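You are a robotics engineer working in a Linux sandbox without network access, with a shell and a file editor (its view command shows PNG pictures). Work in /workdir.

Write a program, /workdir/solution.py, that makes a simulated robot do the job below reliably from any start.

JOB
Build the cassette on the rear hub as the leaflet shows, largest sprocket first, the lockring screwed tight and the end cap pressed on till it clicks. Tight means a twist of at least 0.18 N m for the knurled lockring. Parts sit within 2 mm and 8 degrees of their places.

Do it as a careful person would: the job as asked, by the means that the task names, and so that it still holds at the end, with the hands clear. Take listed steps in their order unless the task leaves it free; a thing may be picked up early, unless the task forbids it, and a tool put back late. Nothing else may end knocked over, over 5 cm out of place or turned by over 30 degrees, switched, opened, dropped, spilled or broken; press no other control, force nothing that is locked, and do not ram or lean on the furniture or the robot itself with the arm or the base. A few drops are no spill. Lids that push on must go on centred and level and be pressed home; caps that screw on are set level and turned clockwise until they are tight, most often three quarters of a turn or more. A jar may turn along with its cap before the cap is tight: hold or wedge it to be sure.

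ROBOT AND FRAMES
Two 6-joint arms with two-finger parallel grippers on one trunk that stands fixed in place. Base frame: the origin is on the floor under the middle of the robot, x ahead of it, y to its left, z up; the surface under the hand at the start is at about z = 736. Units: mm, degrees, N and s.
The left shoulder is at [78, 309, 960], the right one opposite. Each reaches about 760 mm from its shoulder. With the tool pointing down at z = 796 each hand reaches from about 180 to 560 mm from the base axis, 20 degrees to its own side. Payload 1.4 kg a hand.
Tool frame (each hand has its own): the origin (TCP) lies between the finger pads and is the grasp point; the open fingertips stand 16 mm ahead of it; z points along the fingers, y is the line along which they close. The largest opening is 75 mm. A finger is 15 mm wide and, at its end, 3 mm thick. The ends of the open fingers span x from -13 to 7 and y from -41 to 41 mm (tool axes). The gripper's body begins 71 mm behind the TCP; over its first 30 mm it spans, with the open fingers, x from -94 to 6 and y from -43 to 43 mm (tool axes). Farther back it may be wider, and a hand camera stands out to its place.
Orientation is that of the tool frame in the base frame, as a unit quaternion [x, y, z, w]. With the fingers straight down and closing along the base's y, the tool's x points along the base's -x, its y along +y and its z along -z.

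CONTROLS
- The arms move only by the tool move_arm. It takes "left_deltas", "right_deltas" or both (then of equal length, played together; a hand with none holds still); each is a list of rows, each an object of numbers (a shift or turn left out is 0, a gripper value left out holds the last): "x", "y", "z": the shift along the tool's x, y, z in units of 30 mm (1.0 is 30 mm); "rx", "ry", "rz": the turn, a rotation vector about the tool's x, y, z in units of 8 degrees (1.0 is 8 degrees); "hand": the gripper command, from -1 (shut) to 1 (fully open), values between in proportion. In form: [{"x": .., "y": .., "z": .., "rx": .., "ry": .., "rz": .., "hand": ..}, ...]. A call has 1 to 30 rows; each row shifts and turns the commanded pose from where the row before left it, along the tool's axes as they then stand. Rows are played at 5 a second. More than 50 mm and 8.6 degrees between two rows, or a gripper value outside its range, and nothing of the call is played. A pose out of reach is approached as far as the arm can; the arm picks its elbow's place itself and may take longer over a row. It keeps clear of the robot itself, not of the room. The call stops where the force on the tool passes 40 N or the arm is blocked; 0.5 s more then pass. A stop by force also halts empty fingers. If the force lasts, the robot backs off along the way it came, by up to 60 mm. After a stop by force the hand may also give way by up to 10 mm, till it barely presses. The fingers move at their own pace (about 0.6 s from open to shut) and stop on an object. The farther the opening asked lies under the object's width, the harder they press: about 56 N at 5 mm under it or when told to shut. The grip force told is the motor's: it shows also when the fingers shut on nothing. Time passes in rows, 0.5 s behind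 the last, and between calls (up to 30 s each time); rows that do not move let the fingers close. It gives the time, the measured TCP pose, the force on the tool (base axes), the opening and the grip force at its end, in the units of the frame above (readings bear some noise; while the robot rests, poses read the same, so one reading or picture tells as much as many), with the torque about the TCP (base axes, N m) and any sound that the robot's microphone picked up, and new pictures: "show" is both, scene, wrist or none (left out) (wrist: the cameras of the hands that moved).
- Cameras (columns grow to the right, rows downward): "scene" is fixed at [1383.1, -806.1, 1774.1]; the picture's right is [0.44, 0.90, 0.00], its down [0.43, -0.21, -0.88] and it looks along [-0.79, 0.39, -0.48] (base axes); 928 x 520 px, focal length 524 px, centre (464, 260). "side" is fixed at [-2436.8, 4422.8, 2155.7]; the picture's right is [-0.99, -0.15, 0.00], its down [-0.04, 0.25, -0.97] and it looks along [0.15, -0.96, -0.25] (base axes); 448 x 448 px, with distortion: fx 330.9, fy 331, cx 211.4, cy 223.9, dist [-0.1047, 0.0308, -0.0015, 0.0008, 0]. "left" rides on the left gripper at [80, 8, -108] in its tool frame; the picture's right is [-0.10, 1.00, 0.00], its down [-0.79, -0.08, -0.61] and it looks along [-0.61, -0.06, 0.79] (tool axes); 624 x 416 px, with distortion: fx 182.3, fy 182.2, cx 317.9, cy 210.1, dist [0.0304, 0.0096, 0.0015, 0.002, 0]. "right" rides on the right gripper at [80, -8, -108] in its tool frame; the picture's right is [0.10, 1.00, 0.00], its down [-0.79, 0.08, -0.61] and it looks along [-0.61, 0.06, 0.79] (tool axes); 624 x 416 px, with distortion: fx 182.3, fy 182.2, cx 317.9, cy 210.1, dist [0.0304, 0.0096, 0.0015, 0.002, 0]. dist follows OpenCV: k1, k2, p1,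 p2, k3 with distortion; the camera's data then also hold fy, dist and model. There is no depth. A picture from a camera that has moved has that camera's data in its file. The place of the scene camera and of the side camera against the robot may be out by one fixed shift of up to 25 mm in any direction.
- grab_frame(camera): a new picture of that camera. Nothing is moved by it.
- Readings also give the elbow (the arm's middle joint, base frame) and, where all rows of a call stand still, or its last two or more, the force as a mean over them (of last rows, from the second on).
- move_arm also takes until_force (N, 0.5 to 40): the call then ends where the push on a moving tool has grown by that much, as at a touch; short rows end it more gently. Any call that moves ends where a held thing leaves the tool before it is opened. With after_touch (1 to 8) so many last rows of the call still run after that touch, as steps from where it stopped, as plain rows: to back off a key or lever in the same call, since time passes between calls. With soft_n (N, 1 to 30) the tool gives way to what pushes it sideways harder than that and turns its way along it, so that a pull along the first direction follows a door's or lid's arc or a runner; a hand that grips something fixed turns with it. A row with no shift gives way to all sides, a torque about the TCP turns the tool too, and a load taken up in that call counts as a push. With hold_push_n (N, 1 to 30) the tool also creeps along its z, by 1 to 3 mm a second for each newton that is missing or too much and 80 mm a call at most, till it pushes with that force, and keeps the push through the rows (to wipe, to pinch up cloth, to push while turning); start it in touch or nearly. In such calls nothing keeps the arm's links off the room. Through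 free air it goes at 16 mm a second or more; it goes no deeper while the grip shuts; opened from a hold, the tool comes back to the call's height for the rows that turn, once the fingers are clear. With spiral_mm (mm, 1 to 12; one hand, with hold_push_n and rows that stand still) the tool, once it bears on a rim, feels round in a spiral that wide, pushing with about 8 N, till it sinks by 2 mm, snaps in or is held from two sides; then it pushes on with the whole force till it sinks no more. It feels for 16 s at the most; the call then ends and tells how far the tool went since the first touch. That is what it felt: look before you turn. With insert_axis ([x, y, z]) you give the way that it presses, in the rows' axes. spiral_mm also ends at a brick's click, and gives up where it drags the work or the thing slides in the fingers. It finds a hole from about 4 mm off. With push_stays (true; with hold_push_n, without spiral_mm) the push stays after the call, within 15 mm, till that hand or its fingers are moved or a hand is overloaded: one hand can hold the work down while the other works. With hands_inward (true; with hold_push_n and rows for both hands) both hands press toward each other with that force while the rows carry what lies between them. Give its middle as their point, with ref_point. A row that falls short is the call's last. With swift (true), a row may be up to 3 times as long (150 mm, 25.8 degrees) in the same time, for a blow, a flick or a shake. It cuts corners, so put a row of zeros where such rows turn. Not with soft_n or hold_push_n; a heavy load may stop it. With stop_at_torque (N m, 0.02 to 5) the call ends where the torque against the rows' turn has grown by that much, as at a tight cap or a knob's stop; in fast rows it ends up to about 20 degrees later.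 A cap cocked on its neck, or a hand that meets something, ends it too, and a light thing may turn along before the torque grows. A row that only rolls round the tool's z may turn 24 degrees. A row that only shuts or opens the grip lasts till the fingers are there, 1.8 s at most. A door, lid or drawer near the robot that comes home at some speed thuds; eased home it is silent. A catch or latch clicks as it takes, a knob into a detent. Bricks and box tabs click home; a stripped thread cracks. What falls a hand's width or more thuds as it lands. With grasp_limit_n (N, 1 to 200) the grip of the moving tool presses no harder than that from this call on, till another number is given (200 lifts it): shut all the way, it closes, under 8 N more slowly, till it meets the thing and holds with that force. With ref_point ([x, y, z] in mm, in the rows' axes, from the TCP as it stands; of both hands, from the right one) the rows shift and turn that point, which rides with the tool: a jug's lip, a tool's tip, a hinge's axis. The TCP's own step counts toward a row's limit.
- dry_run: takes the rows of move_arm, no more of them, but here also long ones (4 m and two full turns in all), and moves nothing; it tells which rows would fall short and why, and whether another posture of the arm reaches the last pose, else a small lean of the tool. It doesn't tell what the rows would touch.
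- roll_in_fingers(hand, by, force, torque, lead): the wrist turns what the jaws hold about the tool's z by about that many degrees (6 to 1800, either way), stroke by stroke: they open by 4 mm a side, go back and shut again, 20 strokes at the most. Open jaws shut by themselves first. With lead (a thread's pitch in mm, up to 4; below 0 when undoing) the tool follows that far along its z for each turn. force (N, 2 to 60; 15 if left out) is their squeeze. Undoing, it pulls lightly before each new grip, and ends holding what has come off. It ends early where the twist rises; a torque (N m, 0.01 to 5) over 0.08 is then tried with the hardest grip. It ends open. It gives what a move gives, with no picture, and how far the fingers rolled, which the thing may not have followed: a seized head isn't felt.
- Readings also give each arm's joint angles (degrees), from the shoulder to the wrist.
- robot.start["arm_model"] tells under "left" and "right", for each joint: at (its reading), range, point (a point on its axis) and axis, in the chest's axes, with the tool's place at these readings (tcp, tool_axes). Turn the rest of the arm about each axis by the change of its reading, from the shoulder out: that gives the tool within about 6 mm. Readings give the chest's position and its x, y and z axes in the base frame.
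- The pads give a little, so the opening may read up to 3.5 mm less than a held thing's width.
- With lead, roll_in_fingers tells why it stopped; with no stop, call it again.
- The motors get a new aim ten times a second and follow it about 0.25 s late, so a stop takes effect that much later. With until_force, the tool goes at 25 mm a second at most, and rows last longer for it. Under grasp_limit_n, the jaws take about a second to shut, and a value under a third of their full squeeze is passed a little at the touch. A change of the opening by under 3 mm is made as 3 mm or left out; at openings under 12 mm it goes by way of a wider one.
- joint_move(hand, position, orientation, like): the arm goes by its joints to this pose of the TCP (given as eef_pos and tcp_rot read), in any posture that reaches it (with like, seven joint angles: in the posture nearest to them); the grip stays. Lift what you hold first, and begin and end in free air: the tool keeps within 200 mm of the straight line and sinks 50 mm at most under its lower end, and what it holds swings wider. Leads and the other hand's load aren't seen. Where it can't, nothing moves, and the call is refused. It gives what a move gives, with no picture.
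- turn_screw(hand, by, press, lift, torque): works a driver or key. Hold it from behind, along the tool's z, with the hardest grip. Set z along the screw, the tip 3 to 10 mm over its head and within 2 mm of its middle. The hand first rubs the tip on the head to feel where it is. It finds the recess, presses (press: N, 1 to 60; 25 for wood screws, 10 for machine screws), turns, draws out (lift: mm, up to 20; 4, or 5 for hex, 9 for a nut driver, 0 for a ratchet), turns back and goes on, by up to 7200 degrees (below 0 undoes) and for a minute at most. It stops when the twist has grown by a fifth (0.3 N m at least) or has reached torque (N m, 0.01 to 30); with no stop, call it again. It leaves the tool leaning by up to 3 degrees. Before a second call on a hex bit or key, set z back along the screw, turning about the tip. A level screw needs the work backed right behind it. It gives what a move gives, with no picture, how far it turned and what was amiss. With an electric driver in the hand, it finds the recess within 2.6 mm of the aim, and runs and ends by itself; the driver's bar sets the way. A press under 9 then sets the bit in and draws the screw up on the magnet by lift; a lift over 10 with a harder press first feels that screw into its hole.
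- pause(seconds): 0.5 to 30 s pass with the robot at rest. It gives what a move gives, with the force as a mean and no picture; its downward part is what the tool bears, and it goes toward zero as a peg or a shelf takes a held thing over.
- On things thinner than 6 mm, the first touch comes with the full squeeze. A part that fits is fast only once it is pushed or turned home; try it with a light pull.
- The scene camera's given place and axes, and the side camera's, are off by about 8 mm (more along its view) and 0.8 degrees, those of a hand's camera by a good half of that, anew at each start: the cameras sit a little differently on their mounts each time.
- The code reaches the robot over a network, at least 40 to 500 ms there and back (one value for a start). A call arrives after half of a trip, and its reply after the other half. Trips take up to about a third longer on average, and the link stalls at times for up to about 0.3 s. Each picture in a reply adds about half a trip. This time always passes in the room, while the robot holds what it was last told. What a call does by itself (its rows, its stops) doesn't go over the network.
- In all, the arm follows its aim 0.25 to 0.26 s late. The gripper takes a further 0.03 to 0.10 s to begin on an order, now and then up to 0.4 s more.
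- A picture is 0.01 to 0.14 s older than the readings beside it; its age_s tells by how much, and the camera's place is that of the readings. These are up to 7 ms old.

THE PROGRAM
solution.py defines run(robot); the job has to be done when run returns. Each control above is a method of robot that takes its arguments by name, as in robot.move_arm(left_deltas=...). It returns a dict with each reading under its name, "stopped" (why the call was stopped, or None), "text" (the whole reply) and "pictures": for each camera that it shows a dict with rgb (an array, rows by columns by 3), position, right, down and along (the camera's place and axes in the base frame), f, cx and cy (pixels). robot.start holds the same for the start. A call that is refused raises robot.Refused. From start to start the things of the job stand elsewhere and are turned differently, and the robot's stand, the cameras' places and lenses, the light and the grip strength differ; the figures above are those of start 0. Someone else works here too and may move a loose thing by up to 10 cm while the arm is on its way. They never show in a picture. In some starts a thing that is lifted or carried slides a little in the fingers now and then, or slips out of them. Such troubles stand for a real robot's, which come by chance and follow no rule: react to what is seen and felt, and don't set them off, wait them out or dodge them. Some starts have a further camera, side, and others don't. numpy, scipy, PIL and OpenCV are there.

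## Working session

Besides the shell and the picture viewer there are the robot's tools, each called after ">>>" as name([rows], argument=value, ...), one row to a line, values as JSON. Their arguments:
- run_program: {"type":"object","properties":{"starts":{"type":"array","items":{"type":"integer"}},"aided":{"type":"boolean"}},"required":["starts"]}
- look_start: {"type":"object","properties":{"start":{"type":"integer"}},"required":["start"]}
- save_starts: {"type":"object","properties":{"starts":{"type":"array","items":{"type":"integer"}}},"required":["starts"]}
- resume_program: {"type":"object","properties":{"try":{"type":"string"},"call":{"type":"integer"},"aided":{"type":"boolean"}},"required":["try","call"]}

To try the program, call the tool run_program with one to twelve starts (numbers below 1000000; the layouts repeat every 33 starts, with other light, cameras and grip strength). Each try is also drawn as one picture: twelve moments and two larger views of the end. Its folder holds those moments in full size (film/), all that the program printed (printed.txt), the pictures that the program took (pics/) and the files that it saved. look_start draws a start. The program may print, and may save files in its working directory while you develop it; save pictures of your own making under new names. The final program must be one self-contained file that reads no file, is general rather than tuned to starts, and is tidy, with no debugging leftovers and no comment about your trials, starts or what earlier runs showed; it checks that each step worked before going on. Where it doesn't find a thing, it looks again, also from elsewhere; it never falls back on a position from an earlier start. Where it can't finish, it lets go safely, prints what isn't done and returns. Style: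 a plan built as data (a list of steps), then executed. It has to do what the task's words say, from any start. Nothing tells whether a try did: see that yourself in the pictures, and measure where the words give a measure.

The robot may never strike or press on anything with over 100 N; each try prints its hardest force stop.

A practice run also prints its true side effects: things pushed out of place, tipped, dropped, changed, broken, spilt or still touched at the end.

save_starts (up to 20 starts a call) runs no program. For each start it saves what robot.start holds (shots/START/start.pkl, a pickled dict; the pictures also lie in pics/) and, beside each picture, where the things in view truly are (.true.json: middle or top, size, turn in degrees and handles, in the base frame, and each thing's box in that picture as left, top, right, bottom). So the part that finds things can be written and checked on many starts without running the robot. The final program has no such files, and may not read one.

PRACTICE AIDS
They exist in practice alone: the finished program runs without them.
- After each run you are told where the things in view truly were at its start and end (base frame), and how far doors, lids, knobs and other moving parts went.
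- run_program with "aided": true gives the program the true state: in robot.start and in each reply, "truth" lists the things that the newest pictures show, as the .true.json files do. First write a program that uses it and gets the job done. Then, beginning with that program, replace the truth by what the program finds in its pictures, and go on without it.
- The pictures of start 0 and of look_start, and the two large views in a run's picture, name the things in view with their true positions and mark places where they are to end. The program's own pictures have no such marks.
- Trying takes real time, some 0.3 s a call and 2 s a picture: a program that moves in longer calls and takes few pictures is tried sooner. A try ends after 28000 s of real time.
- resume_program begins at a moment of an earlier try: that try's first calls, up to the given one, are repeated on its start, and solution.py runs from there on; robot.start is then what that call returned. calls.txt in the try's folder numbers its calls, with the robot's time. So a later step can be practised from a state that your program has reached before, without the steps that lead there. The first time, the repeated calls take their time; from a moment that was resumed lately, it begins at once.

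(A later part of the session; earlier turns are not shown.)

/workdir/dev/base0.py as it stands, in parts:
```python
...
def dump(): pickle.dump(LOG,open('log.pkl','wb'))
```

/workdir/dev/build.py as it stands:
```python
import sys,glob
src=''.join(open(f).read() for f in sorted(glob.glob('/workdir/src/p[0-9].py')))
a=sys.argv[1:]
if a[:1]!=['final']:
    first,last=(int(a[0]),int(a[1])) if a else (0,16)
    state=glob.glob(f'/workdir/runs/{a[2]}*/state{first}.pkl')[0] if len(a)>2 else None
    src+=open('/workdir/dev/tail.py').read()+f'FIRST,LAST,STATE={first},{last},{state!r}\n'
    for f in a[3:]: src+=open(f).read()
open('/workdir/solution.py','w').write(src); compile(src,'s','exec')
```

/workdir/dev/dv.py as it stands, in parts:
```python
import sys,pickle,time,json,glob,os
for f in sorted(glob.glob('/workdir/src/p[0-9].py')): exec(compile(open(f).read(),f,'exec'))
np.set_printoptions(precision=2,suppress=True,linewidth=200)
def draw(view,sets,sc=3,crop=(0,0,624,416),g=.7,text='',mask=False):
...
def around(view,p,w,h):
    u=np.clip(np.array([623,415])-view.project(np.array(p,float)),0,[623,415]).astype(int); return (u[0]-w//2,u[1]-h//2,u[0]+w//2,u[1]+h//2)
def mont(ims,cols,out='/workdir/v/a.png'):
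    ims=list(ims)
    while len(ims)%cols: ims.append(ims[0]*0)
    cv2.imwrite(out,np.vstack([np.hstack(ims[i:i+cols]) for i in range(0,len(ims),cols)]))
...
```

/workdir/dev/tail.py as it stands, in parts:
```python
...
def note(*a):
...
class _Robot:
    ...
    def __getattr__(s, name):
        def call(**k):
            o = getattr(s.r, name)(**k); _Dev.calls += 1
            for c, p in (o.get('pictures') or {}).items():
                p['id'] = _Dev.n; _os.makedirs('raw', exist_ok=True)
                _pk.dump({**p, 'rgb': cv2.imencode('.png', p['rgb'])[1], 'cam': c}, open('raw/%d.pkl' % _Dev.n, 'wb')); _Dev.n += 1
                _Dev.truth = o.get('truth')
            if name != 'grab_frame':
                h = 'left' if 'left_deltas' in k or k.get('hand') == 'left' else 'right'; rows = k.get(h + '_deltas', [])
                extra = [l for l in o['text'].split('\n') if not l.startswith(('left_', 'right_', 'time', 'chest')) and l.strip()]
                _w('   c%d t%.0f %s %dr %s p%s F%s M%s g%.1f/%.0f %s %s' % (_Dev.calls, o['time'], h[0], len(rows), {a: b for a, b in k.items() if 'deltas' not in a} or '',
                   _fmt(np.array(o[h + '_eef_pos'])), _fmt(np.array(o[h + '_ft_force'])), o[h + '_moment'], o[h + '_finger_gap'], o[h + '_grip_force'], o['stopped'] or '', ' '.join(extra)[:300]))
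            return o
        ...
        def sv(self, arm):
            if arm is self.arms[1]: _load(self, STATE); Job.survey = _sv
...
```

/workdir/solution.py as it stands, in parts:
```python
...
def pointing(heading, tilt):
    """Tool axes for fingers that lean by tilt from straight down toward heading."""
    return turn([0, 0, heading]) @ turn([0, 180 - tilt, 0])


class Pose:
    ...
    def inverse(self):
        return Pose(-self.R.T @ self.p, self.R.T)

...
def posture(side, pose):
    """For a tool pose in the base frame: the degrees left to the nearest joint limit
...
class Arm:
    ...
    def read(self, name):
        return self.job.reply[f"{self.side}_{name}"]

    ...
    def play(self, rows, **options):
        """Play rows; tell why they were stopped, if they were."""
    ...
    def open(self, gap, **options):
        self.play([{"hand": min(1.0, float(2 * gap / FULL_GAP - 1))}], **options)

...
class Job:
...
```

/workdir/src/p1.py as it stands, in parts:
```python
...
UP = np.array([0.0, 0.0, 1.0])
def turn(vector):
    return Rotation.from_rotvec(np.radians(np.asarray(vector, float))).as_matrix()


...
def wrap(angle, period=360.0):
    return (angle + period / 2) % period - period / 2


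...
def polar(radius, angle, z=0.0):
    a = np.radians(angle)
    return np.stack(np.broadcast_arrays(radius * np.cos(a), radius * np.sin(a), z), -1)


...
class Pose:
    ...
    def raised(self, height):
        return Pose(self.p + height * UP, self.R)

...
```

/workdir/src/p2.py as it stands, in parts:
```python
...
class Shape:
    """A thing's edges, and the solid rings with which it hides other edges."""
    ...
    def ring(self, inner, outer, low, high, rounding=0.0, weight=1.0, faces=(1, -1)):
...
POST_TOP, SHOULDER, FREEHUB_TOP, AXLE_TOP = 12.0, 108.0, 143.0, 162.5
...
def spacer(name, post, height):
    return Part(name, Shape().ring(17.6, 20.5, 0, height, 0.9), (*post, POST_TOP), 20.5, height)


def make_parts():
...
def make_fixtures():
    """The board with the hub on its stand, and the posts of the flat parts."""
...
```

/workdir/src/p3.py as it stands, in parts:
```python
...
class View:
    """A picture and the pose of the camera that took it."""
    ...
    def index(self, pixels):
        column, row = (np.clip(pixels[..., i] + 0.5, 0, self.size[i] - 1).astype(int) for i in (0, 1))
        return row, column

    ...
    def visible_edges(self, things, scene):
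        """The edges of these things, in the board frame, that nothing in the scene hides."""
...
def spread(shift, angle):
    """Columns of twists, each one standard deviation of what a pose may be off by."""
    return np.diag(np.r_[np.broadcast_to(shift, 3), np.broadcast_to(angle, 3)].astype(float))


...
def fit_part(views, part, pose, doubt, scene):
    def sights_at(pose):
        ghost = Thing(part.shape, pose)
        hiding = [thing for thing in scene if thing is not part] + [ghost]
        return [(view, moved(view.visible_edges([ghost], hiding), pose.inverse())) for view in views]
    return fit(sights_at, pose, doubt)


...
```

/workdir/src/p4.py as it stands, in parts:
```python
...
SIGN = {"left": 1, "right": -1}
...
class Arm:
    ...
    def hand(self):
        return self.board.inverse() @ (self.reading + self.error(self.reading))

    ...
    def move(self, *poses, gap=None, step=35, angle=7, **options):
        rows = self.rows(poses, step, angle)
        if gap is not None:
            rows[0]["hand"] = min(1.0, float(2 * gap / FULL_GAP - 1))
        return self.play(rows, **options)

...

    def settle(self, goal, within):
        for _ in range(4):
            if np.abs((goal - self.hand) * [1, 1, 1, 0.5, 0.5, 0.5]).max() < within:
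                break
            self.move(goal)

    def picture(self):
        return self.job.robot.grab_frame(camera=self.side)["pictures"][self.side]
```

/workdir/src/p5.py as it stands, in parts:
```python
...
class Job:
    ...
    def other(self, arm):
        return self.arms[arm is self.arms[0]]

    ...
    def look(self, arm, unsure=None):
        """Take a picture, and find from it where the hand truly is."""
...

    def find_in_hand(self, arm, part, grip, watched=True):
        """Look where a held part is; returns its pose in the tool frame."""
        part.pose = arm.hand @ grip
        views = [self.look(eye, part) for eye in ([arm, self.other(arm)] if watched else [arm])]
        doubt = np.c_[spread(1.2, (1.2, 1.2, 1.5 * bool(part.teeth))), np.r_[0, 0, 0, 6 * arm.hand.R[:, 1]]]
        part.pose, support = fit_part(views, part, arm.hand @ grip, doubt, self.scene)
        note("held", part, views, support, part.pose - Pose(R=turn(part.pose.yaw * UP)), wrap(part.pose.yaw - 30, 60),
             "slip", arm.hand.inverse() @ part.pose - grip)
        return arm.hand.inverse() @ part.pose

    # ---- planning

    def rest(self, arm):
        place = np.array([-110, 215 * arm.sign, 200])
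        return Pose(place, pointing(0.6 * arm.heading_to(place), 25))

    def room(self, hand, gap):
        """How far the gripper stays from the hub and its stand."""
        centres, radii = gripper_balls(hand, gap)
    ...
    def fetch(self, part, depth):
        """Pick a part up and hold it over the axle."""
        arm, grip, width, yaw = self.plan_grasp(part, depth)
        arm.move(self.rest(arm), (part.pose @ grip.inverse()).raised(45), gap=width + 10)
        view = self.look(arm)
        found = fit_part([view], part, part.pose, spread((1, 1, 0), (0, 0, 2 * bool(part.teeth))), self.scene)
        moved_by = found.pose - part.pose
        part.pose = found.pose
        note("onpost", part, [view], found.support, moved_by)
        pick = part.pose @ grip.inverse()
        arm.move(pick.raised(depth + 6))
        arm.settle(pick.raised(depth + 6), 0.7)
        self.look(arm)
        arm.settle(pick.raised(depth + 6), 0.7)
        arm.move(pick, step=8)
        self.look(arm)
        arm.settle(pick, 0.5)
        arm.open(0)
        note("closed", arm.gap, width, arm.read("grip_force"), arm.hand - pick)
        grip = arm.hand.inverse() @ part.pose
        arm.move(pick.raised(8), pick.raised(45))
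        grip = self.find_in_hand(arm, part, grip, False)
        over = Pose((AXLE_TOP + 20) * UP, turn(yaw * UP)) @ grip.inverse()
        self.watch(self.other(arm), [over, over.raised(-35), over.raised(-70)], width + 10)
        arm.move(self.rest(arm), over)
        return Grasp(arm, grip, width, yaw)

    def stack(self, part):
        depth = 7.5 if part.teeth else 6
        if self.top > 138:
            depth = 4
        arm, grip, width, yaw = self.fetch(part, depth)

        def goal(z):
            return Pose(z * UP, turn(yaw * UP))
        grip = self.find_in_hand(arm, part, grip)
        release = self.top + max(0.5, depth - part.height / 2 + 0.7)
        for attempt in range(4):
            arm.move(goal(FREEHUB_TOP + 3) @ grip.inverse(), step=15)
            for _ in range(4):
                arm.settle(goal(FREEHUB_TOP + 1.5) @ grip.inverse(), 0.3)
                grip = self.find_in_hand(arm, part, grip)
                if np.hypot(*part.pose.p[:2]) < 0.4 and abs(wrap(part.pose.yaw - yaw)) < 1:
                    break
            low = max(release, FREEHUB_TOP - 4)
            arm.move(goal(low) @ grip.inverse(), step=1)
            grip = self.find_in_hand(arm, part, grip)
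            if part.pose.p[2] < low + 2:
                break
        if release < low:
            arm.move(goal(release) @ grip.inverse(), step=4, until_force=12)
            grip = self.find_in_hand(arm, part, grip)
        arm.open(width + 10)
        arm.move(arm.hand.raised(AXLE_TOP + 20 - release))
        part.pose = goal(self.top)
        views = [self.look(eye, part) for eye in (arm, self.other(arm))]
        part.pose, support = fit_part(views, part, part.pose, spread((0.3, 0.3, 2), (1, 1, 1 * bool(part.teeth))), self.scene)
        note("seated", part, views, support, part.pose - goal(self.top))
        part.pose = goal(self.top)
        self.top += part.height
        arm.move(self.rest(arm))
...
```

```bash
cd /workdir/runs; grep -v '^   c\|^look' 009_start4/log.txt | cut -c1-150
```

```text
mount left 0.79 [1.6 2.0 -1.9 -0.4 0.6 0.1]
mount right 0.79 [0.3 0.8 4.0 -0.0 0.3 -0.2]
== step 0 thick spacer after call 10 cpu 1
grasp thick spacer right tilt 20 headings 10.00 32.01
onpost thick spacer (#6) 0.76 [0.2 0.1 0.0 0.0 0.0 0.0]
closed 39.60 41.00 54.60 [-0.2 -0.2 -0.7 -0.1 -0.0 0.0]
held thick spacer (#9) 0.80 [-10.3 -195.3 57.7 0.1 0.0 0.0] -0.02 slip [-0.6 -0.2 -1.6 -0.1 -0.0 0.1]
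watch 251.20 (40,240,42,40)
held thick spacer (#10,#11) 0.80 [0.5 -0.1 183.2 -1.7 1.4 -0.0] 21.44 slip [0.2 0.1 -0.1 0.2 2.3 -0.1]
held thick spacer (#12,#13) 0.69 [0.8 0.9 145.5 1.9 -1.1 0.0] 21.95 slip [-0.3 -0.2 0.8 -0.8 -1.6 0.3]
held thick spacer (#14,#15) 0.70 [1.5 -0.7 144.0 0.2 0.2 0.0] 21.98 slip [-0.4 0.0 0.4 -0.6 -0.0 0.2]
held thick spacer (#16,#17) 0.70 [-0.9 0.0 144.5 -0.6 -0.0 0.0] 21.94 slip [0.3 -0.1 -0.4 0.4 0.3 -0.1]
held thick spacer (#18,#19) 0.69 [1.0 1.4 143.7 0.8 -0.7 -0.0] 21.86 slip [-0.6 0.1 0.9 -0.1 -0.7 0.1]
held thick spacer (#20,#21) 0.70 [1.2 1.6 143.5 0.5 -0.7 0.0] 21.86 slip [-0.4 0.0 0.6 0.1 -0.5 -0.0]
held thick spacer (#22,#23) 0.70 [-1.1 -0.4 145.8 -1.1 1.0 -0.0] 22.20 slip [1.1 -0.2 -1.5 0.2 1.3 -0.1]
held thick spacer (#24,#25) 0.67 [0.8 2.0 143.6 1.2 -2.0 0.0] 22.24 slip [-1.5 0.3 2.0 0.3 -2.4 -0.1]
held thick spacer (#26,#27) 0.73 [-0.3 -0.5 148.7 -1.8 1.5 0.0] 21.68 slip [1.2 0.0 -1.9 0.8 2.5 -0.3]
held thick spacer (#28,#29) 0.68 [-1.8 0.1 143.3 2.0 -0.0 -0.0] 22.17 slip [0.1 -0.3 0.0 -1.6 -1.3 0.6]
held thick spacer (#30,#31) 0.67 [3.2 2.9 140.5 1.1 -1.6 -0.0] 22.13 slip [-1.6 0.5 2.3 0.5 -1.6 -0.2]
held thick spacer (#32,#33) 0.71 [0.8 -1.5 114.3 -5.0 3.0 0.0] 22.10 slip [2.0 -1.7 -1.3 2.3 6.0 -0.8]
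seated thick spacer (#34,#35) 0.68 [-0.1 -0.4 0.0 -0.5 0.3 -0.0]
== step 1 sprocket 17 after call 96 cpu 4
grasp sprocket 17 left tilt 35 headings -6.06 -37.06
onpost sprocket 17 (#36) 0.70 [0.2 -0.0 0.0 0.0 0.0 -0.0]
closed 70.40 72.56 54.00 [-0.3 -0.2 -0.8 0.1 0.2 0.1]
held sprocket 17 (#39) 0.71 [91.4 291.0 52.4 0.4 0.4 0.0] -29.06 slip [-0.9 -0.1 0.4 -0.2 -0.1 0.3]
watch 224.39 (50,240,42,10)
held sprocket 17 (#40,#41) 0.63 [-0.4 0.7 183.8 0.8 -0.5 -0.0] 0.45 slip [1.0 0.1 -1.5 -0.2 0.1 -0.1]
held sprocket 17 (#42,#43) 0.62 [0.6 -0.6 145.6 -0.3 -0.1 -0.0] -0.09 slip [-0.3 -0.0 0.3 0.2 -0.2 -0.2]
held sprocket 17 (#44,#45) 0.59 [-0.6 0.7 142.3 -0.7 -0.7 -0.0] -0.11 slip [0.1 0.0 -0.4 0.1 -1.1 0.0]
held sprocket 17 (#46,#47) 0.65 [-0.2 0.1 141.5 -0.2 -0.4 0.0] -0.03 slip [-0.1 -0.0 0.2 0.1 -0.4 0.1]
held sprocket 17 (#48,#49) 0.58 [0.6 -0.5 144.3 -0.4 -0.6 0.0] -0.12 slip [-0.0 -0.1 -0.1 0.1 -0.1 0.0]
held sprocket 17 (#50,#51) 0.63 [-0.4 0.3 142.6 0.0 0.3 0.0] 0.01 slip [-0.1 0.1 0.2 0.1 0.0 0.1]
held sprocket 17 (#52,#53) 0.63 [-0.2 -0.4 147.7 0.0 -0.4 0.0] -0.19 slip [0.1 -0.0 -0.1 0.1 -0.5 0.1]
held sprocket 17 (#54,#55) 0.57 [-0.9 -1.5 143.0 -0.2 0.3 0.0] -0.68 slip [-0.2 -0.2 -0.0 0.4 -0.3 0.4]
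held sprocket 17 (#56,#57) 0.64 [2.1 -1.0 149.5 -0.2 -0.9 0.0] 0.56 slip [0.1 0.3 -0.0 -0.6 -0.1 -0.3]
held sprocket 17 (#58,#59) 0.62 [-0.0 0.1 135.5 0.1 0.1 0.0] 0.67 slip [-0.0 -0.0 -0.1 -0.0 -0.1 -0.1]
held sprocket 17 (#60,#61) 0.66 [0.1 0.2 120.1 -0.1 0.2 -0.0] -0.14 slip [-0.1 -0.0 0.2 0.3 -0.1 0.3]
seated sprocket 17 (#62,#63) 0.73 [0.2 0.0 -0.2 -0.3 0.0 -0.8]
== step 2 thin spacer 1 after call 175 cpu 6
grasp thin spacer 1 right tilt 20 headings 30.00 32.02
onpost thin spacer 1 (#64) 0.70 [0.1 0.0 0.0 0.0 0.0 0.0]
closed 40.00 41.00 54.20 [0.2 0.1 0.3 -0.1 0.2 0.1]
held thin spacer 1 (#67) 0.79 [-106.8 -116.7 54.6 -0.1 0.3 -0.0] -0.12 slip [0.5 -0.0 -0.8 0.1 0.4 -0.0]
watch 251.28 (40,240,42,40)
held thin spacer 1 (#68,#69) 0.73 [0.6 0.5 184.1 0.1 -0.4 0.0] 1.81 slip [-0.5 0.0 0.9 -0.2 -0.4 0.1]
held thin spacer 1 (#70,#71) 0.64 [-0.1 -0.2 144.4 -0.9 2.8 -0.0] 2.02 slip [-0.7 -0.1 -0.2 -0.7 2.9 0.3]
held thin spacer 1 (#72,#73) 0.64 [1.7 1.7 138.4 -3.3 -1.0 -0.0] 1.94 slip [-1.0 1.1 1.3 3.5 0.7 -1.4]
held thin spacer 1 (#74,#75) 0.61 [-0.4 -0.2 122.6 3.7 -3.6 -0.0] 1.93 slip [2.0 -0.8 -2.6 -1.9 -4.2 0.8]
seated thin spacer 1 (#76,#77) 0.67 [0.3 0.1 -0.5 0.4 1.0 -0.0]
== step 3 sprocket 16 after call 212 cpu 8
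grasp sprocket 16 left tilt 40 headings -14.50 -22.50
onpost sprocket 16 (#78) 0.66 [0.1 -0.1 0.0 0.0 0.0 -0.2]
closed 66.40 68.86 54.00 [0.8 0.2 -0.2 -0.1 -0.1 0.1]
held sprocket 16 (#81) 0.66 [-100.4 290.1 54.9 -0.1 0.1 -0.0] 8.02 slip [-1.2 0.4 2.5 -0.2 0.0 -0.1]
watch 221.19 (90,210,42,30)
held sprocket 16 (#82,#83) 0.65 [-1.6 -2.6 178.2 0.6 0.5 -0.0] 0.37 slip [0.3 0.0 -0.9 -0.1 -0.0 -0.4]
held sprocket 16 (#84,#85) 0.66 [0.0 1.8 143.9 0.2 -0.3 -0.0] 0.10 slip [0.3 0.1 -0.2 -0.1 -0.7 0.1]
held sprocket 16 (#86,#87) 0.67 [0.0 0.3 144.6 -0.1 -0.0 0.0] -0.18 slip [-0.0 0.0 0.0 0.1 -0.1 0.1]
held sprocket 16 (#88,#89) 0.66 [-0.2 0.3 140.0 -0.1 0.2 -0.0] 0.08 slip [0.1 -0.2 -0.0 -0.1 0.1 -0.0]
held sprocket 16 (#90,#91) 0.69 [-0.0 0.3 123.4 -0.2 0.0 -0.0] 0.37 slip [-0.1 0.1 0.2 -0.2 -0.2 -0.3]
seated sprocket 16 (#92,#93) 0.69 [-0.2 0.2 -0.1 -0.1 -0.3 0.1]
```

```bash
cd /workdir/dev; cat > x_id.py <<'E'

def run(robot):
    rng=np.random.default_rng(1);job=Job(robot);D=[]
    for arm,p,hd,t in ((job.arms[0],(500,60,960),-28,30),(job.arms[1],(420,-250,830),10,20)):
        cmd=arm.reading
        def go(goal,n,z=0,kind=''):
            nonlocal cmd
            rows=[];tw=goal-cmd;last=cmd
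            for i in range(n):
                pose=cmd+tw*(i+1)/n;rows.append(dict(zip(("x","y","z","rx","ry","rz"),((last.inverse()@pose-Pose())/[30,30,30,8,8,8]).tolist())));last=pose
            arm.play(rows+[{'x':0}]*z);cmd=goal
            D.append((arm.side,kind,n,z,tw,arm.reading-cmd,arm.read('ft_force'),arm.read('moment'),arm.read('joint angles'),job.reply['time'],posture(arm.side,cmd)[1]))
        home=Pose(p,pointing(hd,t));go(home,14)
        for kind,N,sg,n,z in (('a',60,.7,1,0),('tiny',25,.08,1,0),('z',40,.7,1,3),('slow',40,1.,6,0),('big',30,8,3,0),('bigslow',30,4,12,0)):
            for i in range(N): go(home+np.r_[rng.normal(0,sg,3),0,0,0],n,z,kind)
    _pk.dump(D,open('id.pkl','wb'))
E
python build.py 0 4; cat x_id.py >> ../solution.py
```

```text
(no output)
```

>>> run_program(starts=[0], aided=true)

```text
start 0: the program ran to its end; ended at 693 s after 452 calls; force stops 0; side effects: none; picture: runs/010_start0/film.png
truly, at the start (base frame, mm): thick spacer middle [479.0, -200.0, 762.0], turned -94.0 degrees; seventeen tooth sprocket middle [614.0, 277.0, 761.0], turned -63.0 degrees; thin spacer middle [389.0, -114.0, 761.0], turned -94.0 degrees; sixteen tooth sprocket middle [422.0, 290.0, 761.0], turned -86.0 degrees; thin spacer middle [384.0, -194.0, 761.0], turned -94.0 degrees; fifteen tooth sprocket middle [512.0, 193.0, 761.0], turned -109.0 degrees; thin spacer middle [378.0, -274.0, 761.0], turned -94.0 degrees; fourteen tooth sprocket middle [410.0, 110.0, 761.0], turned -132.0 degrees; thin spacer middle [473.0, -280.0, 761.0], turned -94.0 degrees; thirteen tooth sprocket middle [601.0, 97.0, 761.0], turned -155.0 degrees; thin spacer middle [568.0, -287.0, 761.0], turned -94.0 degrees; twelve tooth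 sprocket middle [518.0, 283.0, 761.0], turned -178.0 degrees; thin spacer middle [574.0, -207.0, 761.0], turned -94.0 degrees; eleven tooth sprocket middle [416.0, 200.0, 761.0], turned 159.0 degrees; knurled lockring middle [484.0, -121.0, 762.0], turned -4.0 degrees; axle end cap middle [579.0, -127.0, 762.0], turned -4.0 degrees
truly, at the end (base frame, mm): thick spacer middle [479.0, -200.0, 762.0], turned -94.0 degrees; seventeen tooth sprocket middle [614.0, 277.0, 761.0], turned -63.0 degrees; thin spacer middle [389.0, -114.0, 761.0], turned -94.0 degrees; sixteen tooth sprocket middle [422.0, 290.0, 761.0], turned -86.0 degrees; thin spacer middle [384.0, -194.0, 761.0], turned -94.0 degrees; fifteen tooth sprocket middle [512.0, 193.0, 761.0], turned -109.0 degrees; thin spacer middle [378.0, -274.0, 761.0], turned -94.0 degrees; fourteen tooth sprocket middle [410.0, 110.0, 761.0], turned -132.0 degrees; thin spacer middle [473.0, -280.0, 761.0], turned -94.0 degrees; thirteen tooth sprocket middle [601.0, 97.0, 761.0], turned -155.0 degrees; thin spacer middle [568.0, -287.0, 761.0], turned -94.0 degrees; twelve tooth sprocket middle [518.0, 283.0, 761.0], turned -178.0 degrees; thin spacer middle [574.0, -207.0, 761.0], turned -94.0 degrees; eleven tooth sprocket middle [416.0, 200.0, 761.0], turned 159.0 degrees; knurled lockring middle [484.0, -121.0, 762.0], turned -4.0 degrees; axle end cap middle [579.0, -127.0, 762.0], turned -4.0 degrees
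```

```bash
cd /workdir/dev; cat > id.py <<'E'
from dv import *
D=pickle.load(open(sorted(glob.glob('../runs/*/id.pkl'))[-1],'rb'))
for h in SIGN:
  for kind in dict.fromkeys(d[1] for d in D if d[1]):
    I=[i for i,d in enumerate(D) if d[0]==h and d[1]==kind]
    q=lambda i,k:np.linalg.solve(D[i][10],D[i][k])
    E=np.array([q(i,5) for i in I]);E0=np.array([q(i-1,5) for i in I]);dq=np.array([q(i,4) for i in I])
    P=np.array([D[i][5] for i in I])
    print(h,kind,'dt %.2f'%np.mean([D[i][9]-D[i-1][9] for i in I]),'mean',P.mean(0),'sd',P.std(0),end=' ')
    for j in range(4):
        A=np.c_[E0[:,j],dq[:,j],np.ones(len(I))];c=np.linalg.lstsq(A,E[:,j],rcond=None)[0];print(c[:2],'%.2f>%.2f'%(E[:,j].std(),(E[:,j]-A@c).std()),end=' ')
    print()
for i in list(range(1,16))+list(range(61,75)): print(D[i][1],D[i][9],q(i,4)[:4],q(i,5)[:4],D[i][5][:3],np.array(D[i][6]))
E
python id.py
```

```text
left a dt 0.90 mean [-0.73 -0.86 -0.8   0.09  0.   -0.1 ] sd [0.62 0.4  0.97 0.07 0.13 0.08] [ 0.43 -0.29] 0.05>0.04 [ 0.59 -0.47] 0.13>0.08 [ 0.41 -0.24] 0.22>0.18 [ 0.46 -0.5 ] 0.16>0.12 
left tiny dt 0.89 mean [-0.48 -0.78 -0.15 -0.02 -0.1  -0.14] sd [0.12 0.19 0.09 0.03 0.01 0.04] [-0.04  0.56] 0.02>0.02 [ 0.99 -0.63] 0.03>0.02 [ 0.34 -0.38] 0.06>0.05 [ 0.6 -0.8] 0.03>0.02 
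left z dt 1.49 mean [-0.65 -0.42 -1.03  0.09 -0.   -0.1 ] sd [0.72 0.45 0.88 0.09 0.17 0.07] [ 0.63 -0.17] 0.05>0.04 [ 0.83 -0.57] 0.16>0.07 [ 0.6 -0.2] 0.25>0.19 [ 0.69 -0.61] 0.19>0.11 
left slow dt 1.89 mean [ 0.65 -0.49 -0.66  0.08 -0.09 -0.02] sd [0.77 0.53 1.17 0.11 0.18 0.09] [ 0.58 -0.24] 0.06>0.04 [ 0.68 -0.48] 0.16>0.08 [ 0.46 -0.18] 0.26>0.22 [ 0.64 -0.63] 0.20>0.09 
left big dt 1.29 mean [ 2.19  0.17  0.22  0.21 -0.19 -0.05] sd [1.14 0.77 1.32 0.16 0.31 0.27] [ 0.1  -0.04] 0.08>0.07 [ 0.33 -0.06] 0.26>0.19 [ 0.39 -0.03] 0.38>0.33 [ 0.33 -0.12] 0.44>0.30 
left bigslow dt 3.09 mean [ 3.58  2.47 -1.53  0.21 -0.15 -0.08] sd [1.05 1.64 1.62 0.22 0.3  0.23] [ 0.85 -0.08] 0.19>0.08 [ 0.46 -0.15] 0.28>0.19 [ 0.55 -0.05] 0.50>0.39 [ 0.38 -0.23] 0.48>0.26 
right a dt 0.89 mean [-0.26 -0.56 -0.54 -0.02  0.18 -0.29] sd [0.62 0.35 0.72 0.04 0.11 0.13] [ 0.28 -0.25] 0.06>0.04 [ 0.66 -0.43] 0.14>0.07 [ 0.41 -0.32] 0.15>0.11 [ 0.66 -0.68] 0.16>0.08 
right tiny dt 0.89 mean [-0.06 -0.59 -0.69 -0.01  0.2  -0.23] sd [0.54 0.15 0.4  0.04 0.08 0.05] [ 0.54 -0.3 ] 0.02>0.02 [ 0.36 -0.41] 0.02>0.02 [ 0.63 -0.6 ] 0.09>0.07 [ 0.36 -1.  ] 0.05>0.04 
right z dt 1.50 mean [-0.08 -0.76 -0.28  0.    0.16 -0.24] sd [0.64 0.33 0.68 0.03 0.16 0.09] [ 0.42 -0.11] 0.05>0.05 [ 0.63 -0.53] 0.12>0.06 [ 0.33 -0.27] 0.11>0.07 [ 0.77 -0.64] 0.17>0.07 
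right slow dt 1.89 mean [-0.53 -1.3   0.05 -0.    0.14 -0.24] sd [0.76 0.54 0.84 0.05 0.15 0.12] [ 0.55 -0.16] 0.09>0.07 [ 0.52 -0.45] 0.16>0.10 [ 0.52 -0.32] 0.18>0.13 [ 0.69 -0.66] 0.20>0.09 
right big dt 1.29 mean [-0.88 -0.08 -0.68  0.14  0.16 -0.17] sd [0.99 0.71 1.04 0.17 0.24 0.25] [ 0.18 -0.01] 0.11>0.10 [ 0.   -0.04] 0.18>0.13 [ 0.3  -0.03] 0.17>0.14 [ 0.34 -0.12] 0.31>0.16 
right bigslow dt 3.09 mean [ 0.2   0.23 -1.    0.11  0.14 -0.23] sd [1.12 0.89 1.26 0.12 0.22 0.23] [ 0.69 -0.07] 0.13>0.10 [ 0.66 -0.11] 0.24>0.16 [ 0.75 -0.07] 0.26>0.17 [ 0.54 -0.2 ] 0.37>0.22 
a 4.4 [ 0.08 -0.01 -0.03  0.04] [-0.25 -0.28  0.54 -0.  ] [-2.74 -0.78 -0.73] [-1.8  0.3  1. ]
a 5.3 [-0.06 -0.28  0.42 -0.14] [-0.2  -0.12  0.4  -0.04] [-1.99 -0.73 -1.31] [ 5.1 -3.5  2.4]
a 6.2 [ 0.01  0.16 -0.23  0.08] [-0.2  -0.29  0.73 -0.19] [-2.52 -0.41 -1.56] [-2.4  0.3 -0.5]
a 7.2 [-0.01  0.19 -0.33  0.14] [-0.23 -0.19  0.12 -0.03] [-1.21 -1.52  0.92] [-5.9  3.2 -2.6]
a 8.2 [-0.06 -0.16  0.42 -0.26] [-0.18 -0.15 -0.08 -0.01] [-0.38 -1.39  1.74] [-1.4  0.7  0. ]
a 9.2 [ 0.07  0.2  -0.35  0.15] [-0.2  -0.23  0.22 -0.22] [-0.72 -1.43  1.  ] [ 2.8 -1.2  1.6]
a 10.1 [-0.08 -0.2   0.27 -0.07] [-0.12  0.09 -0.24  0.05] [ 0.15 -1.22  0.59] [ 1.4 -0.3  0.1]
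a 11.0 [ 0.14 -0.05 -0.08  0.13] [-0.26  0.14 -0.16 -0.08] [-0.21 -2.31 -0.1 ] [ 2.1 -0.1  0.2]
a 11.9 [-0.35 -0.12  0.38 -0.25] [-0.12  0.16 -0.1   0.09] [-0.4  -0.78 -0.88] [ 2.4 -0.4  0.8]
a 12.8 [ 0.26  0.19 -0.36  0.17] [-0.14  0.05  0.14 -0.05] [-0.8  -0.75 -1.15] [-4.7  1.8 -0.7]
a 13.6 [ 0.    0.54 -0.76  0.22] [-0.22 -0.1   0.11 -0.07] [-0.78 -1.22  0.36] [-5.7  2.3 -2.2]
a 14.5 [ 0.13 -0.16  0.09  0.07] [-0.22 -0.01  0.07 -0.25] [-0.03 -1.55  0.04] [-2.6  1.  -1.6]
a 15.4 [-0.28 -0.22  0.42 -0.2 ] [-0.15  0.    0.08 -0.21] [-0.14 -1.35 -0.22] [ 2.3 -0.7  0.3]
a 16.3 [ 0.06  0.06  0.04 -0.1 ] [-0.17  0.03 -0.09 -0.02] [-0.18 -1.14  0.28] [-0.1  0.1  0.4]
a 17.2 [ 0.01 -0.05 -0.01  0.06] [-0.1   0.1  -0.1  -0.07] [ 0.35 -0.74 -0.13] [-0.3 -0.6  0.1]
tiny 58.2 [ 0.    0.25 -0.17 -0.08] [-0.1  -0.12  0.26 -0.23] [-0.44 -0.71 -0.13] [-2.6  1.8 -1. ]
tiny 59.1 [ 0.02  0.04 -0.06  0.02] [-0.12 -0.16  0.31 -0.25] [-0.63 -0.77 -0.11] [-3.1  2.1 -0.7]
tiny 60.0 [-0.02 -0.06  0.1  -0.04] [-0.17 -0.13  0.28 -0.25] [-0.74 -1.21 -0.18] [ 0.5  0.1 -0.2]
tiny 60.9 [-0.    0.03 -0.09  0.07] [-0.11 -0.14  0.32 -0.28] [-0.51 -0.76 -0.3 ] [-1.1 -0.1 -0.4]
tiny 61.8 [-0.02  0.04 -0.04  0.  ] [-0.09 -0.17  0.36 -0.28] [-0.58 -0.58 -0.2 ] [-1.3  2.  -0.8]
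tiny 62.6 [ 0.02 -0.09  0.14 -0.05] [-0.11 -0.09  0.22 -0.23] [-0.37 -0.89 -0.21] [-1.2  1.  -0.9]
tiny 63.5 [-0.01  0.07 -0.13  0.07] [-0.1  -0.15  0.35 -0.3 ] [-0.54 -0.71 -0.35] [-1.2  0.4 -0.8]
tiny 64.4 [ 0.01  0.03 -0.02 -0.01] [-0.11 -0.18  0.37 -0.29] [-0.66 -0.71 -0.23] [-1.5  2.1 -0.7]
tiny 65.3 [-0.   -0.06  0.13 -0.07] [-0.11 -0.11  0.24 -0.22] [-0.45 -0.8  -0.1 ] [-2.1  1.1 -0.2]
tiny 66.2 [ 0.    0.06 -0.11  0.05] [-0.11 -0.17  0.35 -0.28] [-0.65 -0.72 -0.18] [-1.5  1.3 -0.9]
tiny 67.1 [-0.   -0.03  0.05 -0.02] [-0.11 -0.14  0.3  -0.26] [-0.54 -0.75 -0.18] [-1.7  1.1  0.1]
tiny 68.0 [-0.   -0.03  0.06 -0.03] [-0.11 -0.12  0.24 -0.23] [-0.45 -0.79 -0.11] [-1.5  1.7 -1.4]
tiny 68.9 [-0.    0.   -0.02  0.02] [-0.1  -0.09  0.21 -0.2 ] [-0.26 -0.48 -0.17] [-2.3  1.4 -1.7]
tiny 69.8 [ 0.    0.01 -0.04  0.03] [-0.11 -0.1   0.25 -0.22] [-0.3  -0.48 -0.26] [-2.6  1.8 -1.4]
```

```bash
cd /workdir/dev; cat >> dv.py <<'E'
def rundir(r): return sorted(glob.glob(f'/workdir/runs/{r}' if 'start' in r else '/workdir/runs/%03d_start%s'%(int(r.split(':')[0]),(r+':*').split(':')[1])))[0]
def notes(d):
    f=open(d+'/notes.pkl','rb');out=[]
    try:
        while 1: out.append(pickle.load(f))
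    except EOFError: return out
def rawpic(d,i):
    p=pickle.load(open(f'{d}/raw/{i}.pkl','rb'));p['rgb']=cv2.imdecode(p['rgb'],1);return p
_P=make_parts();_F=make_fixtures()
def restore(d,n,parts=_P,fx=_F):
    for k,v in n['poses'].items(): parts[k].pose=Pose(*v)
    vs=[]
    for i,p,R,cov in n['views']:
        v=View(rawpic(d,i),Pose(p,R));v.covered=np.unpackbits(cov).reshape(416,624);v.id=i;vs.append(v)
    return vs,parts.get(n['part']),fx+list(parts.values())
E
cat > sv.py <<'E'
from dv import *
# sv.py run cols scale w h overlay(0 none,1 part,2 all) ids...
d=rundir(sys.argv[1]);cols,sc,w,h,ov=int(sys.argv[2]),float(sys.argv[3]),int(sys.argv[4]),int(sys.argv[5]),int(sys.argv[6]);N=notes(d);ims=[]
for a in sys.argv[7:]:
    if ':' in a: d=rundir(a);N=notes(d);continue
    i=int(a);ns=[n for n in N if i in[v[0] for v in n['views']]]
    if not ns: ims.append(draw(View(rawpic(d,i),Pose()),[],sc,(312-w//2,208-h//2,312+w//2,208+h//2),text=a));continue
    n=ns[-1];vs,part,scene=restore(d,n);v=[v for v in vs if v.id==i][0];sets=[]
    if ov>1: sets.append((v.visible_edges([t for t in scene if t is not part],scene),(0,255,255)))
    if ov and part: sets.append((v.visible_edges([part],scene),(0,255,0)))
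    ims.append(draw(v,sets,sc,(0,0,624,416) if w>600 else around(v,part.pose.p if part else [0,0,140],w,h),text=f"{i} {n['tag']} {n['part']}"))
mont(ims,cols)
E
python sv.py 9:4 4 5 90 70 1 10 11 18 19 24 25 70 71 72 73 76 77
```

```text
(no output)
```

View /workdir/v/a.png

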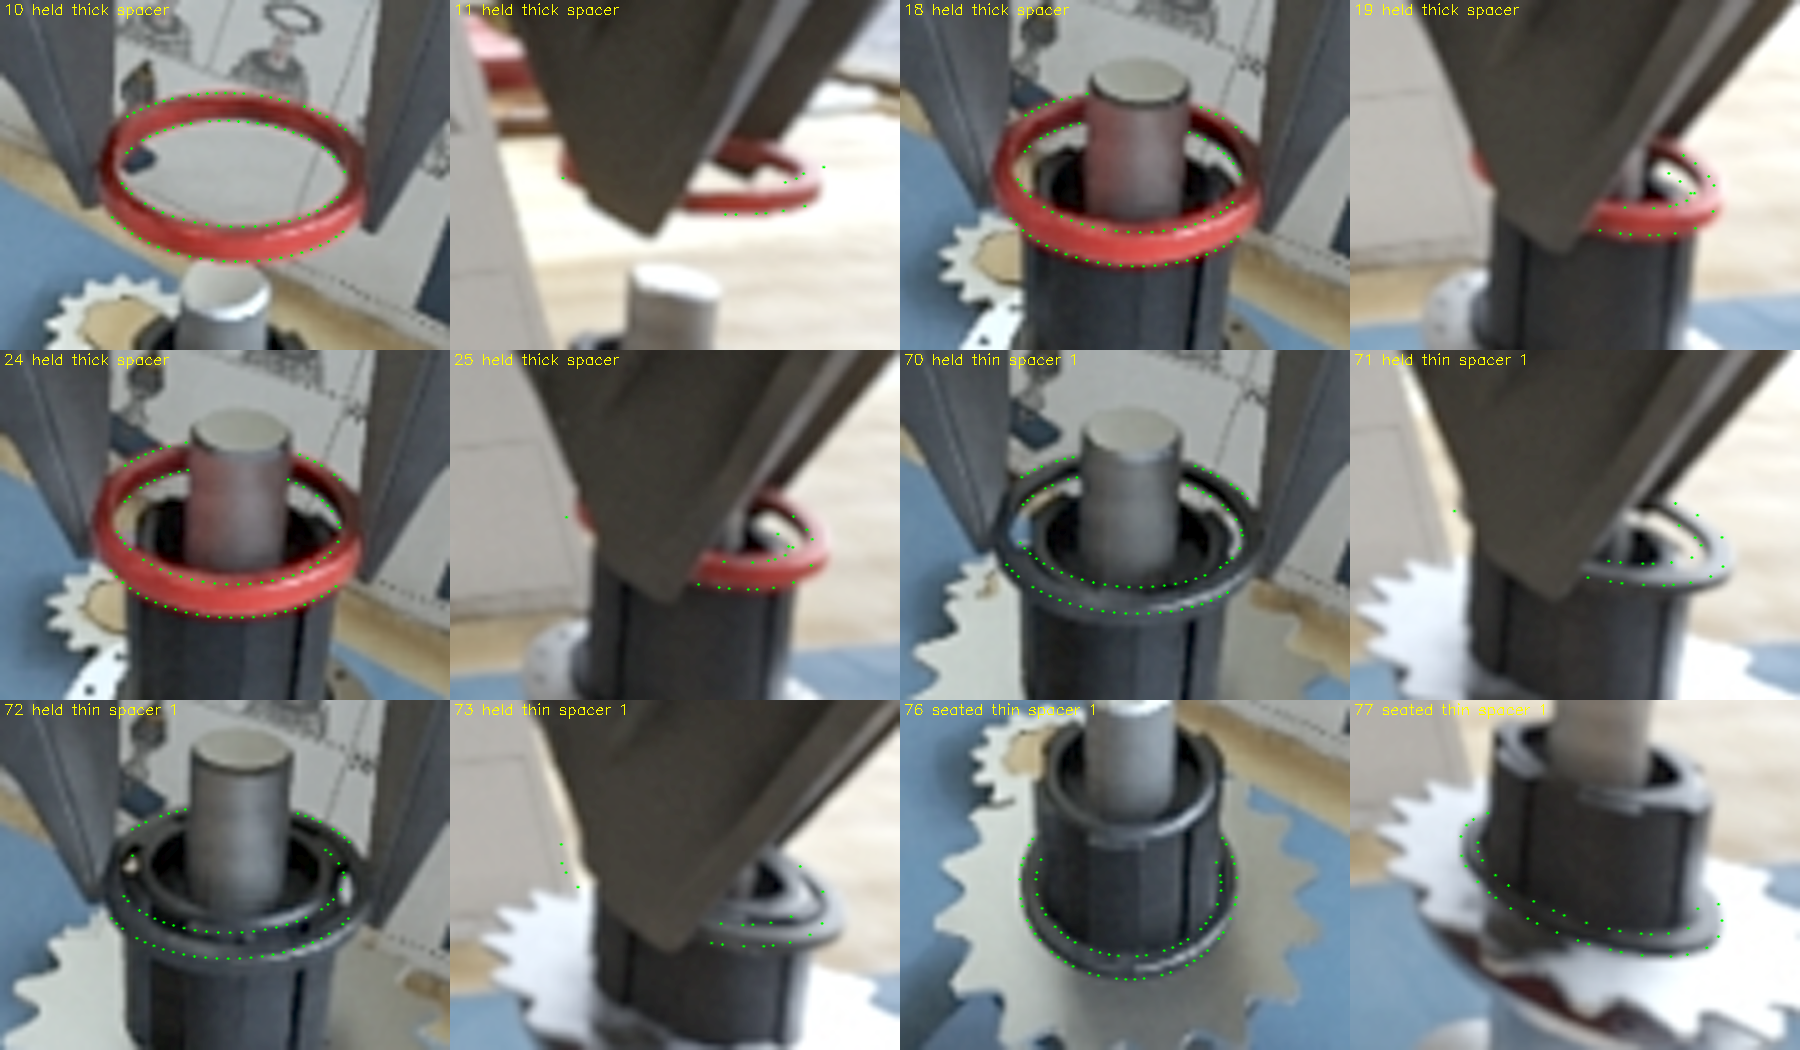

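```bash
cd /workdir/src; cat > ../dev/ed.py <<'E'
def sub(f,*pairs):
    f='/workdir/src/'+f+'.py' if '/' not in f else f; s=open(f).read()
    for a,b in zip(pairs[::2],pairs[1::2]):
        if isinstance(a,tuple):
            i=s.index(a[0]); j=s.index(a[1],i+1) if a[1] else len(s); s=s[:i]+b+s[j:]
        else:
            assert s.count(a)==1,(s.count(a),a); s=s.replace(a,b)
    open(f,'w').write(s)
E
cd ../dev; python - <<'E'
from ed import sub
sub('p2','''        if high - low > 2 * rounding + 4:
            self.walls.append((outer, low + rounding + 1, high - rounding - 1, weight))
''','''        if high - low > 3:
            self.walls.append((outer, low + 1.5, high - 1.5, weight))
''',
('        sight = eye - self.rows','        rows = self.rows['),'''        pixels = focal * self.rows[:, 14] / np.linalg.norm(eye - self.rows[:, :3], axis=1)
''',
('            count = round((high - low)','            graze ='),'''            pixels = focal * (high - low) * np.hypot(*eye[:2]) / ((eye - high * UP) ** 2).sum()
            count = round(density * (4 + pixels / 2))
''')
E
cat > cs.py <<'E'
from dv import *
from scipy.optimize import minimize
for kind,h0 in (('thick',4.5),('thin',3.15)):
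    data=[]
    for r in ('9:0','9:4'):
        d=rundir(r)
        for n in notes(d):
            if n['tag']=='held' and n['part'].startswith(kind) and n['poses'][n['part']][0][2]>143.8:
                P=make_parts();data.append(restore(d,n,P))
    def f(x,show=False):
        s=[]
        for vs,part,scene in data:
            part.shape=Shape().ring(x[0],20.5,0,x[1],x[2])
            r=fit_part(vs,part,part.pose,spread(1.5,(2,2,0)),scene);s.append(r.support)
            if show:
                r1=fit_part(vs[:1],part,r.pose,spread(3,(2,2,0)),scene)
                print('  %.2f'%r.support,r.pose.p,vs[0].camera.inverse()(r.pose.p),'single-both range %.2f'%(np.linalg.norm(r1.pose.p-vs[0].camera.p)-np.linalg.norm(r.pose.p-vs[0].camera.p)))
        return -np.mean(s)
    res=sorted((f(x),x) for x in itertools.product((17.3,17.6,17.9),(h0-.3,h0,h0+.3),(.6,.9,1.2,1.45)))
    print(kind,[(round(float(a),3),b) for a,b in res[:6]]);f(res[0][1],True)
E
OMP_NUM_THREADS=1 python cs.py
```

```text
thick [(-0.694, (17.6, 4.8, 0.6)), (-0.693, (17.9, 4.8, 0.6)), (-0.693, (17.3, 4.8, 0.9)), (-0.693, (17.6, 4.8, 0.9)), (-0.693, (17.6, 4.5, 0.6)), (-0.692, (17.3, 4.5, 0.9))]
  0.55 [ -3.96  -2.21 186.73] [  5.79 -14.49 145.45] single-both range 5.03
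  0.58 [ -0.02  -0.07 145.65] [  5.53 -15.49 145.76] single-both range -4.71
  0.76 [  0.66  -0.07 183.01] [ -0.33  -7.5  139.58] single-both range 2.07
  0.71 [  0.56   0.98 145.77] [ -0.26  -7.56 139.84] single-both range -0.92
  0.73 [  1.01  -0.68 144.41] [ -0.26  -7.5  140.12] single-both range -1.69
  0.74 [ -1.     0.34 144.54] [ -0.24  -7.48 140.19] single-both range -1.19
  0.74 [ -1.21  -0.12 145.81] [ -0.27  -7.59 140.07] single-both range -1.06
  0.74 [ -0.28  -0.55 148.54] [ -0.29  -7.56 140.25] single-both range -1.31
thin [(-0.693, (17.3, 2.85, 1.45)), (-0.693, (17.6, 2.85, 1.45)), (-0.693, (17.6, 3.15, 1.45)), (-0.692, (17.9, 3.15, 1.45)), (-0.69, (17.6, 2.85, 1.2)), (-0.689, (17.3, 3.15, 1.45))]
  0.74 [  2.08   0.52 184.03] [  6.03 -13.98 146.2 ] single-both range -2.10
  0.64 [  0.71   0.12 145.6 ] [  5.54 -13.36 145.67] single-both range 3.48
  0.69 [  0.79   0.26 146.58] [  5.49 -13.36 146.1 ] single-both range 1.10
  0.68 [  1.85   0.57 146.77] [  5.56 -13.36 145.55] single-both range 2.94
  0.74 [  0.43   0.41 184.33] [ -0.18  -9.23 140.13] single-both range -2.22
  0.67 [ -0.18  -0.39 144.53] [ -0.5   -8.6  140.42] single-both range -1.77
```

```bash
cd /workdir/dev; python - <<'E'
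from ed import sub
sub('p2','0, height, 0.9)','0, height, 1.0)')
sub('p4',('    def settle(','    def picture'),'''    def settle(self, goal, within, tries=8):
        """Edge toward a pose.  The joints stick and slip, so each step makes up only part of the way."""
        for _ in range(tries):
            off = goal - self.hand
            if np.linalg.norm(off[:3] / within) < 1 and np.linalg.norm(off[3:]) < 0.8:
                break
            self.move(self.hand + 0.5 * off)

    def lower(self, goal, by, **options):
        """Go down from about the goal."""
        self.move((self.hand + 0.4 * (goal - self.hand)).raised(-by), **options)

''')
sub('p5',('    def find_in_hand','    # ---- planning'),'''    def find_in_hand(self, arm, part, grip):
        """Look where a held part is; returns its pose in the tool frame."""
        part.pose = arm.hand @ grip
        views = [self.look(eye, part) for eye in (arm, self.other(arm))]
        keyed, pivot = bool(part.teeth), np.r_[0, 0, 0, arm.hand.R[:, 1]]
        firm = fit_part(views, part, arm.hand @ grip, spread(0.3, (0.15, 0.15, 0.4 * keyed)), self.scene)
        slid = fit_part(views, part, arm.hand @ grip, np.c_[spread(2, (1.5, 1.5, 2 * keyed)), 6 * pivot], self.scene)
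        part.pose, support = slid if slid.support > firm.support + 0.04 else firm
        note("held", part, views, firm.support, slid.support, (part.pose - Pose(R=turn(part.pose.yaw * UP)))[:5],
             wrap(part.pose.yaw - 30, 60) * keyed, "slip", arm.hand.inverse() @ part.pose - grip)
        return arm.hand.inverse() @ part.pose

''',
('        arm.move(pick.raised(depth + 6))','        arm.open(0)'),'''        above = pick.raised(depth + part.height / 2 + 4)
        arm.move(above, step=15)
        self.look(arm)
        arm.settle(above, (0.7, 0.7, 1.5))
        arm.lower(above, above.p[2] - pick.p[2], step=4)
        for _ in range(4):
            arm.settle(pick, 0.6)
            self.look(arm)
            if np.linalg.norm(pick.p - arm.hand.p) < 0.4 + depth / 10:
                break
''',
'''        grip = self.find_in_hand(arm, part, grip, False)
''','',
('        depth = 7.5 if','        arm, grip, width, yaw = self.fetch'),'''        depth = np.clip(FREEHUB_TOP - self.top + part.height / 2 - 2.5, 3.5, 7)
''',
('        release = self.top','        arm.open(width + 10)'),'''        release = self.top + max(0, depth - part.height / 2 - 3 * bool(part.teeth))
        low = max(release, FREEHUB_TOP - 4)
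        for attempt in range(4):
            arm.move(goal(FREEHUB_TOP + 4) @ grip.inverse(), step=15)
            for _ in range(4):
                arm.settle(goal(FREEHUB_TOP + 2.5) @ grip.inverse(), (0.4, 0.4, 1.5))
                grip = self.find_in_hand(arm, part, grip)
                if np.hypot(*part.pose.p[:2]) < 0.7 and abs(wrap(part.pose.yaw - yaw)) < 1:
                    break
            arm.lower(goal(part.pose.p[2]) @ grip.inverse(), part.pose.p[2] - low + 0.5, step=1.5)
            for _ in range(3):
                grip = self.find_in_hand(arm, part, grip)
                threaded = part.pose.p[2] < max(FREEHUB_TOP - 2, release + 0.6) and np.hypot(*part.pose.p[:2]) < 1
                if threaded:
                    break
                middle = arm.hand + (goal(part.pose.p[2] - 0.7) @ grip.inverse() - arm.hand)
                arm.move(*[middle + np.r_[polar(1.2, a), 0, 0, 2 * np.sin(np.radians(1.5 * a))]
                           for a in range(0, 720, 60)], middle)
            if threaded:
                break
        if release < low:
            arm.move((goal(release) @ grip.inverse()), step=4, until_force=15)
            grip = self.find_in_hand(arm, part, grip)
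''')
sub('/workdir/dev/tail.py',"('left_', 'right_', 'time', 'chest')","('left_', 'right_', 'time', 'chest', 'left joints', 'right joints')")
E
python build.py 0 16
```

```text
(no output)
```

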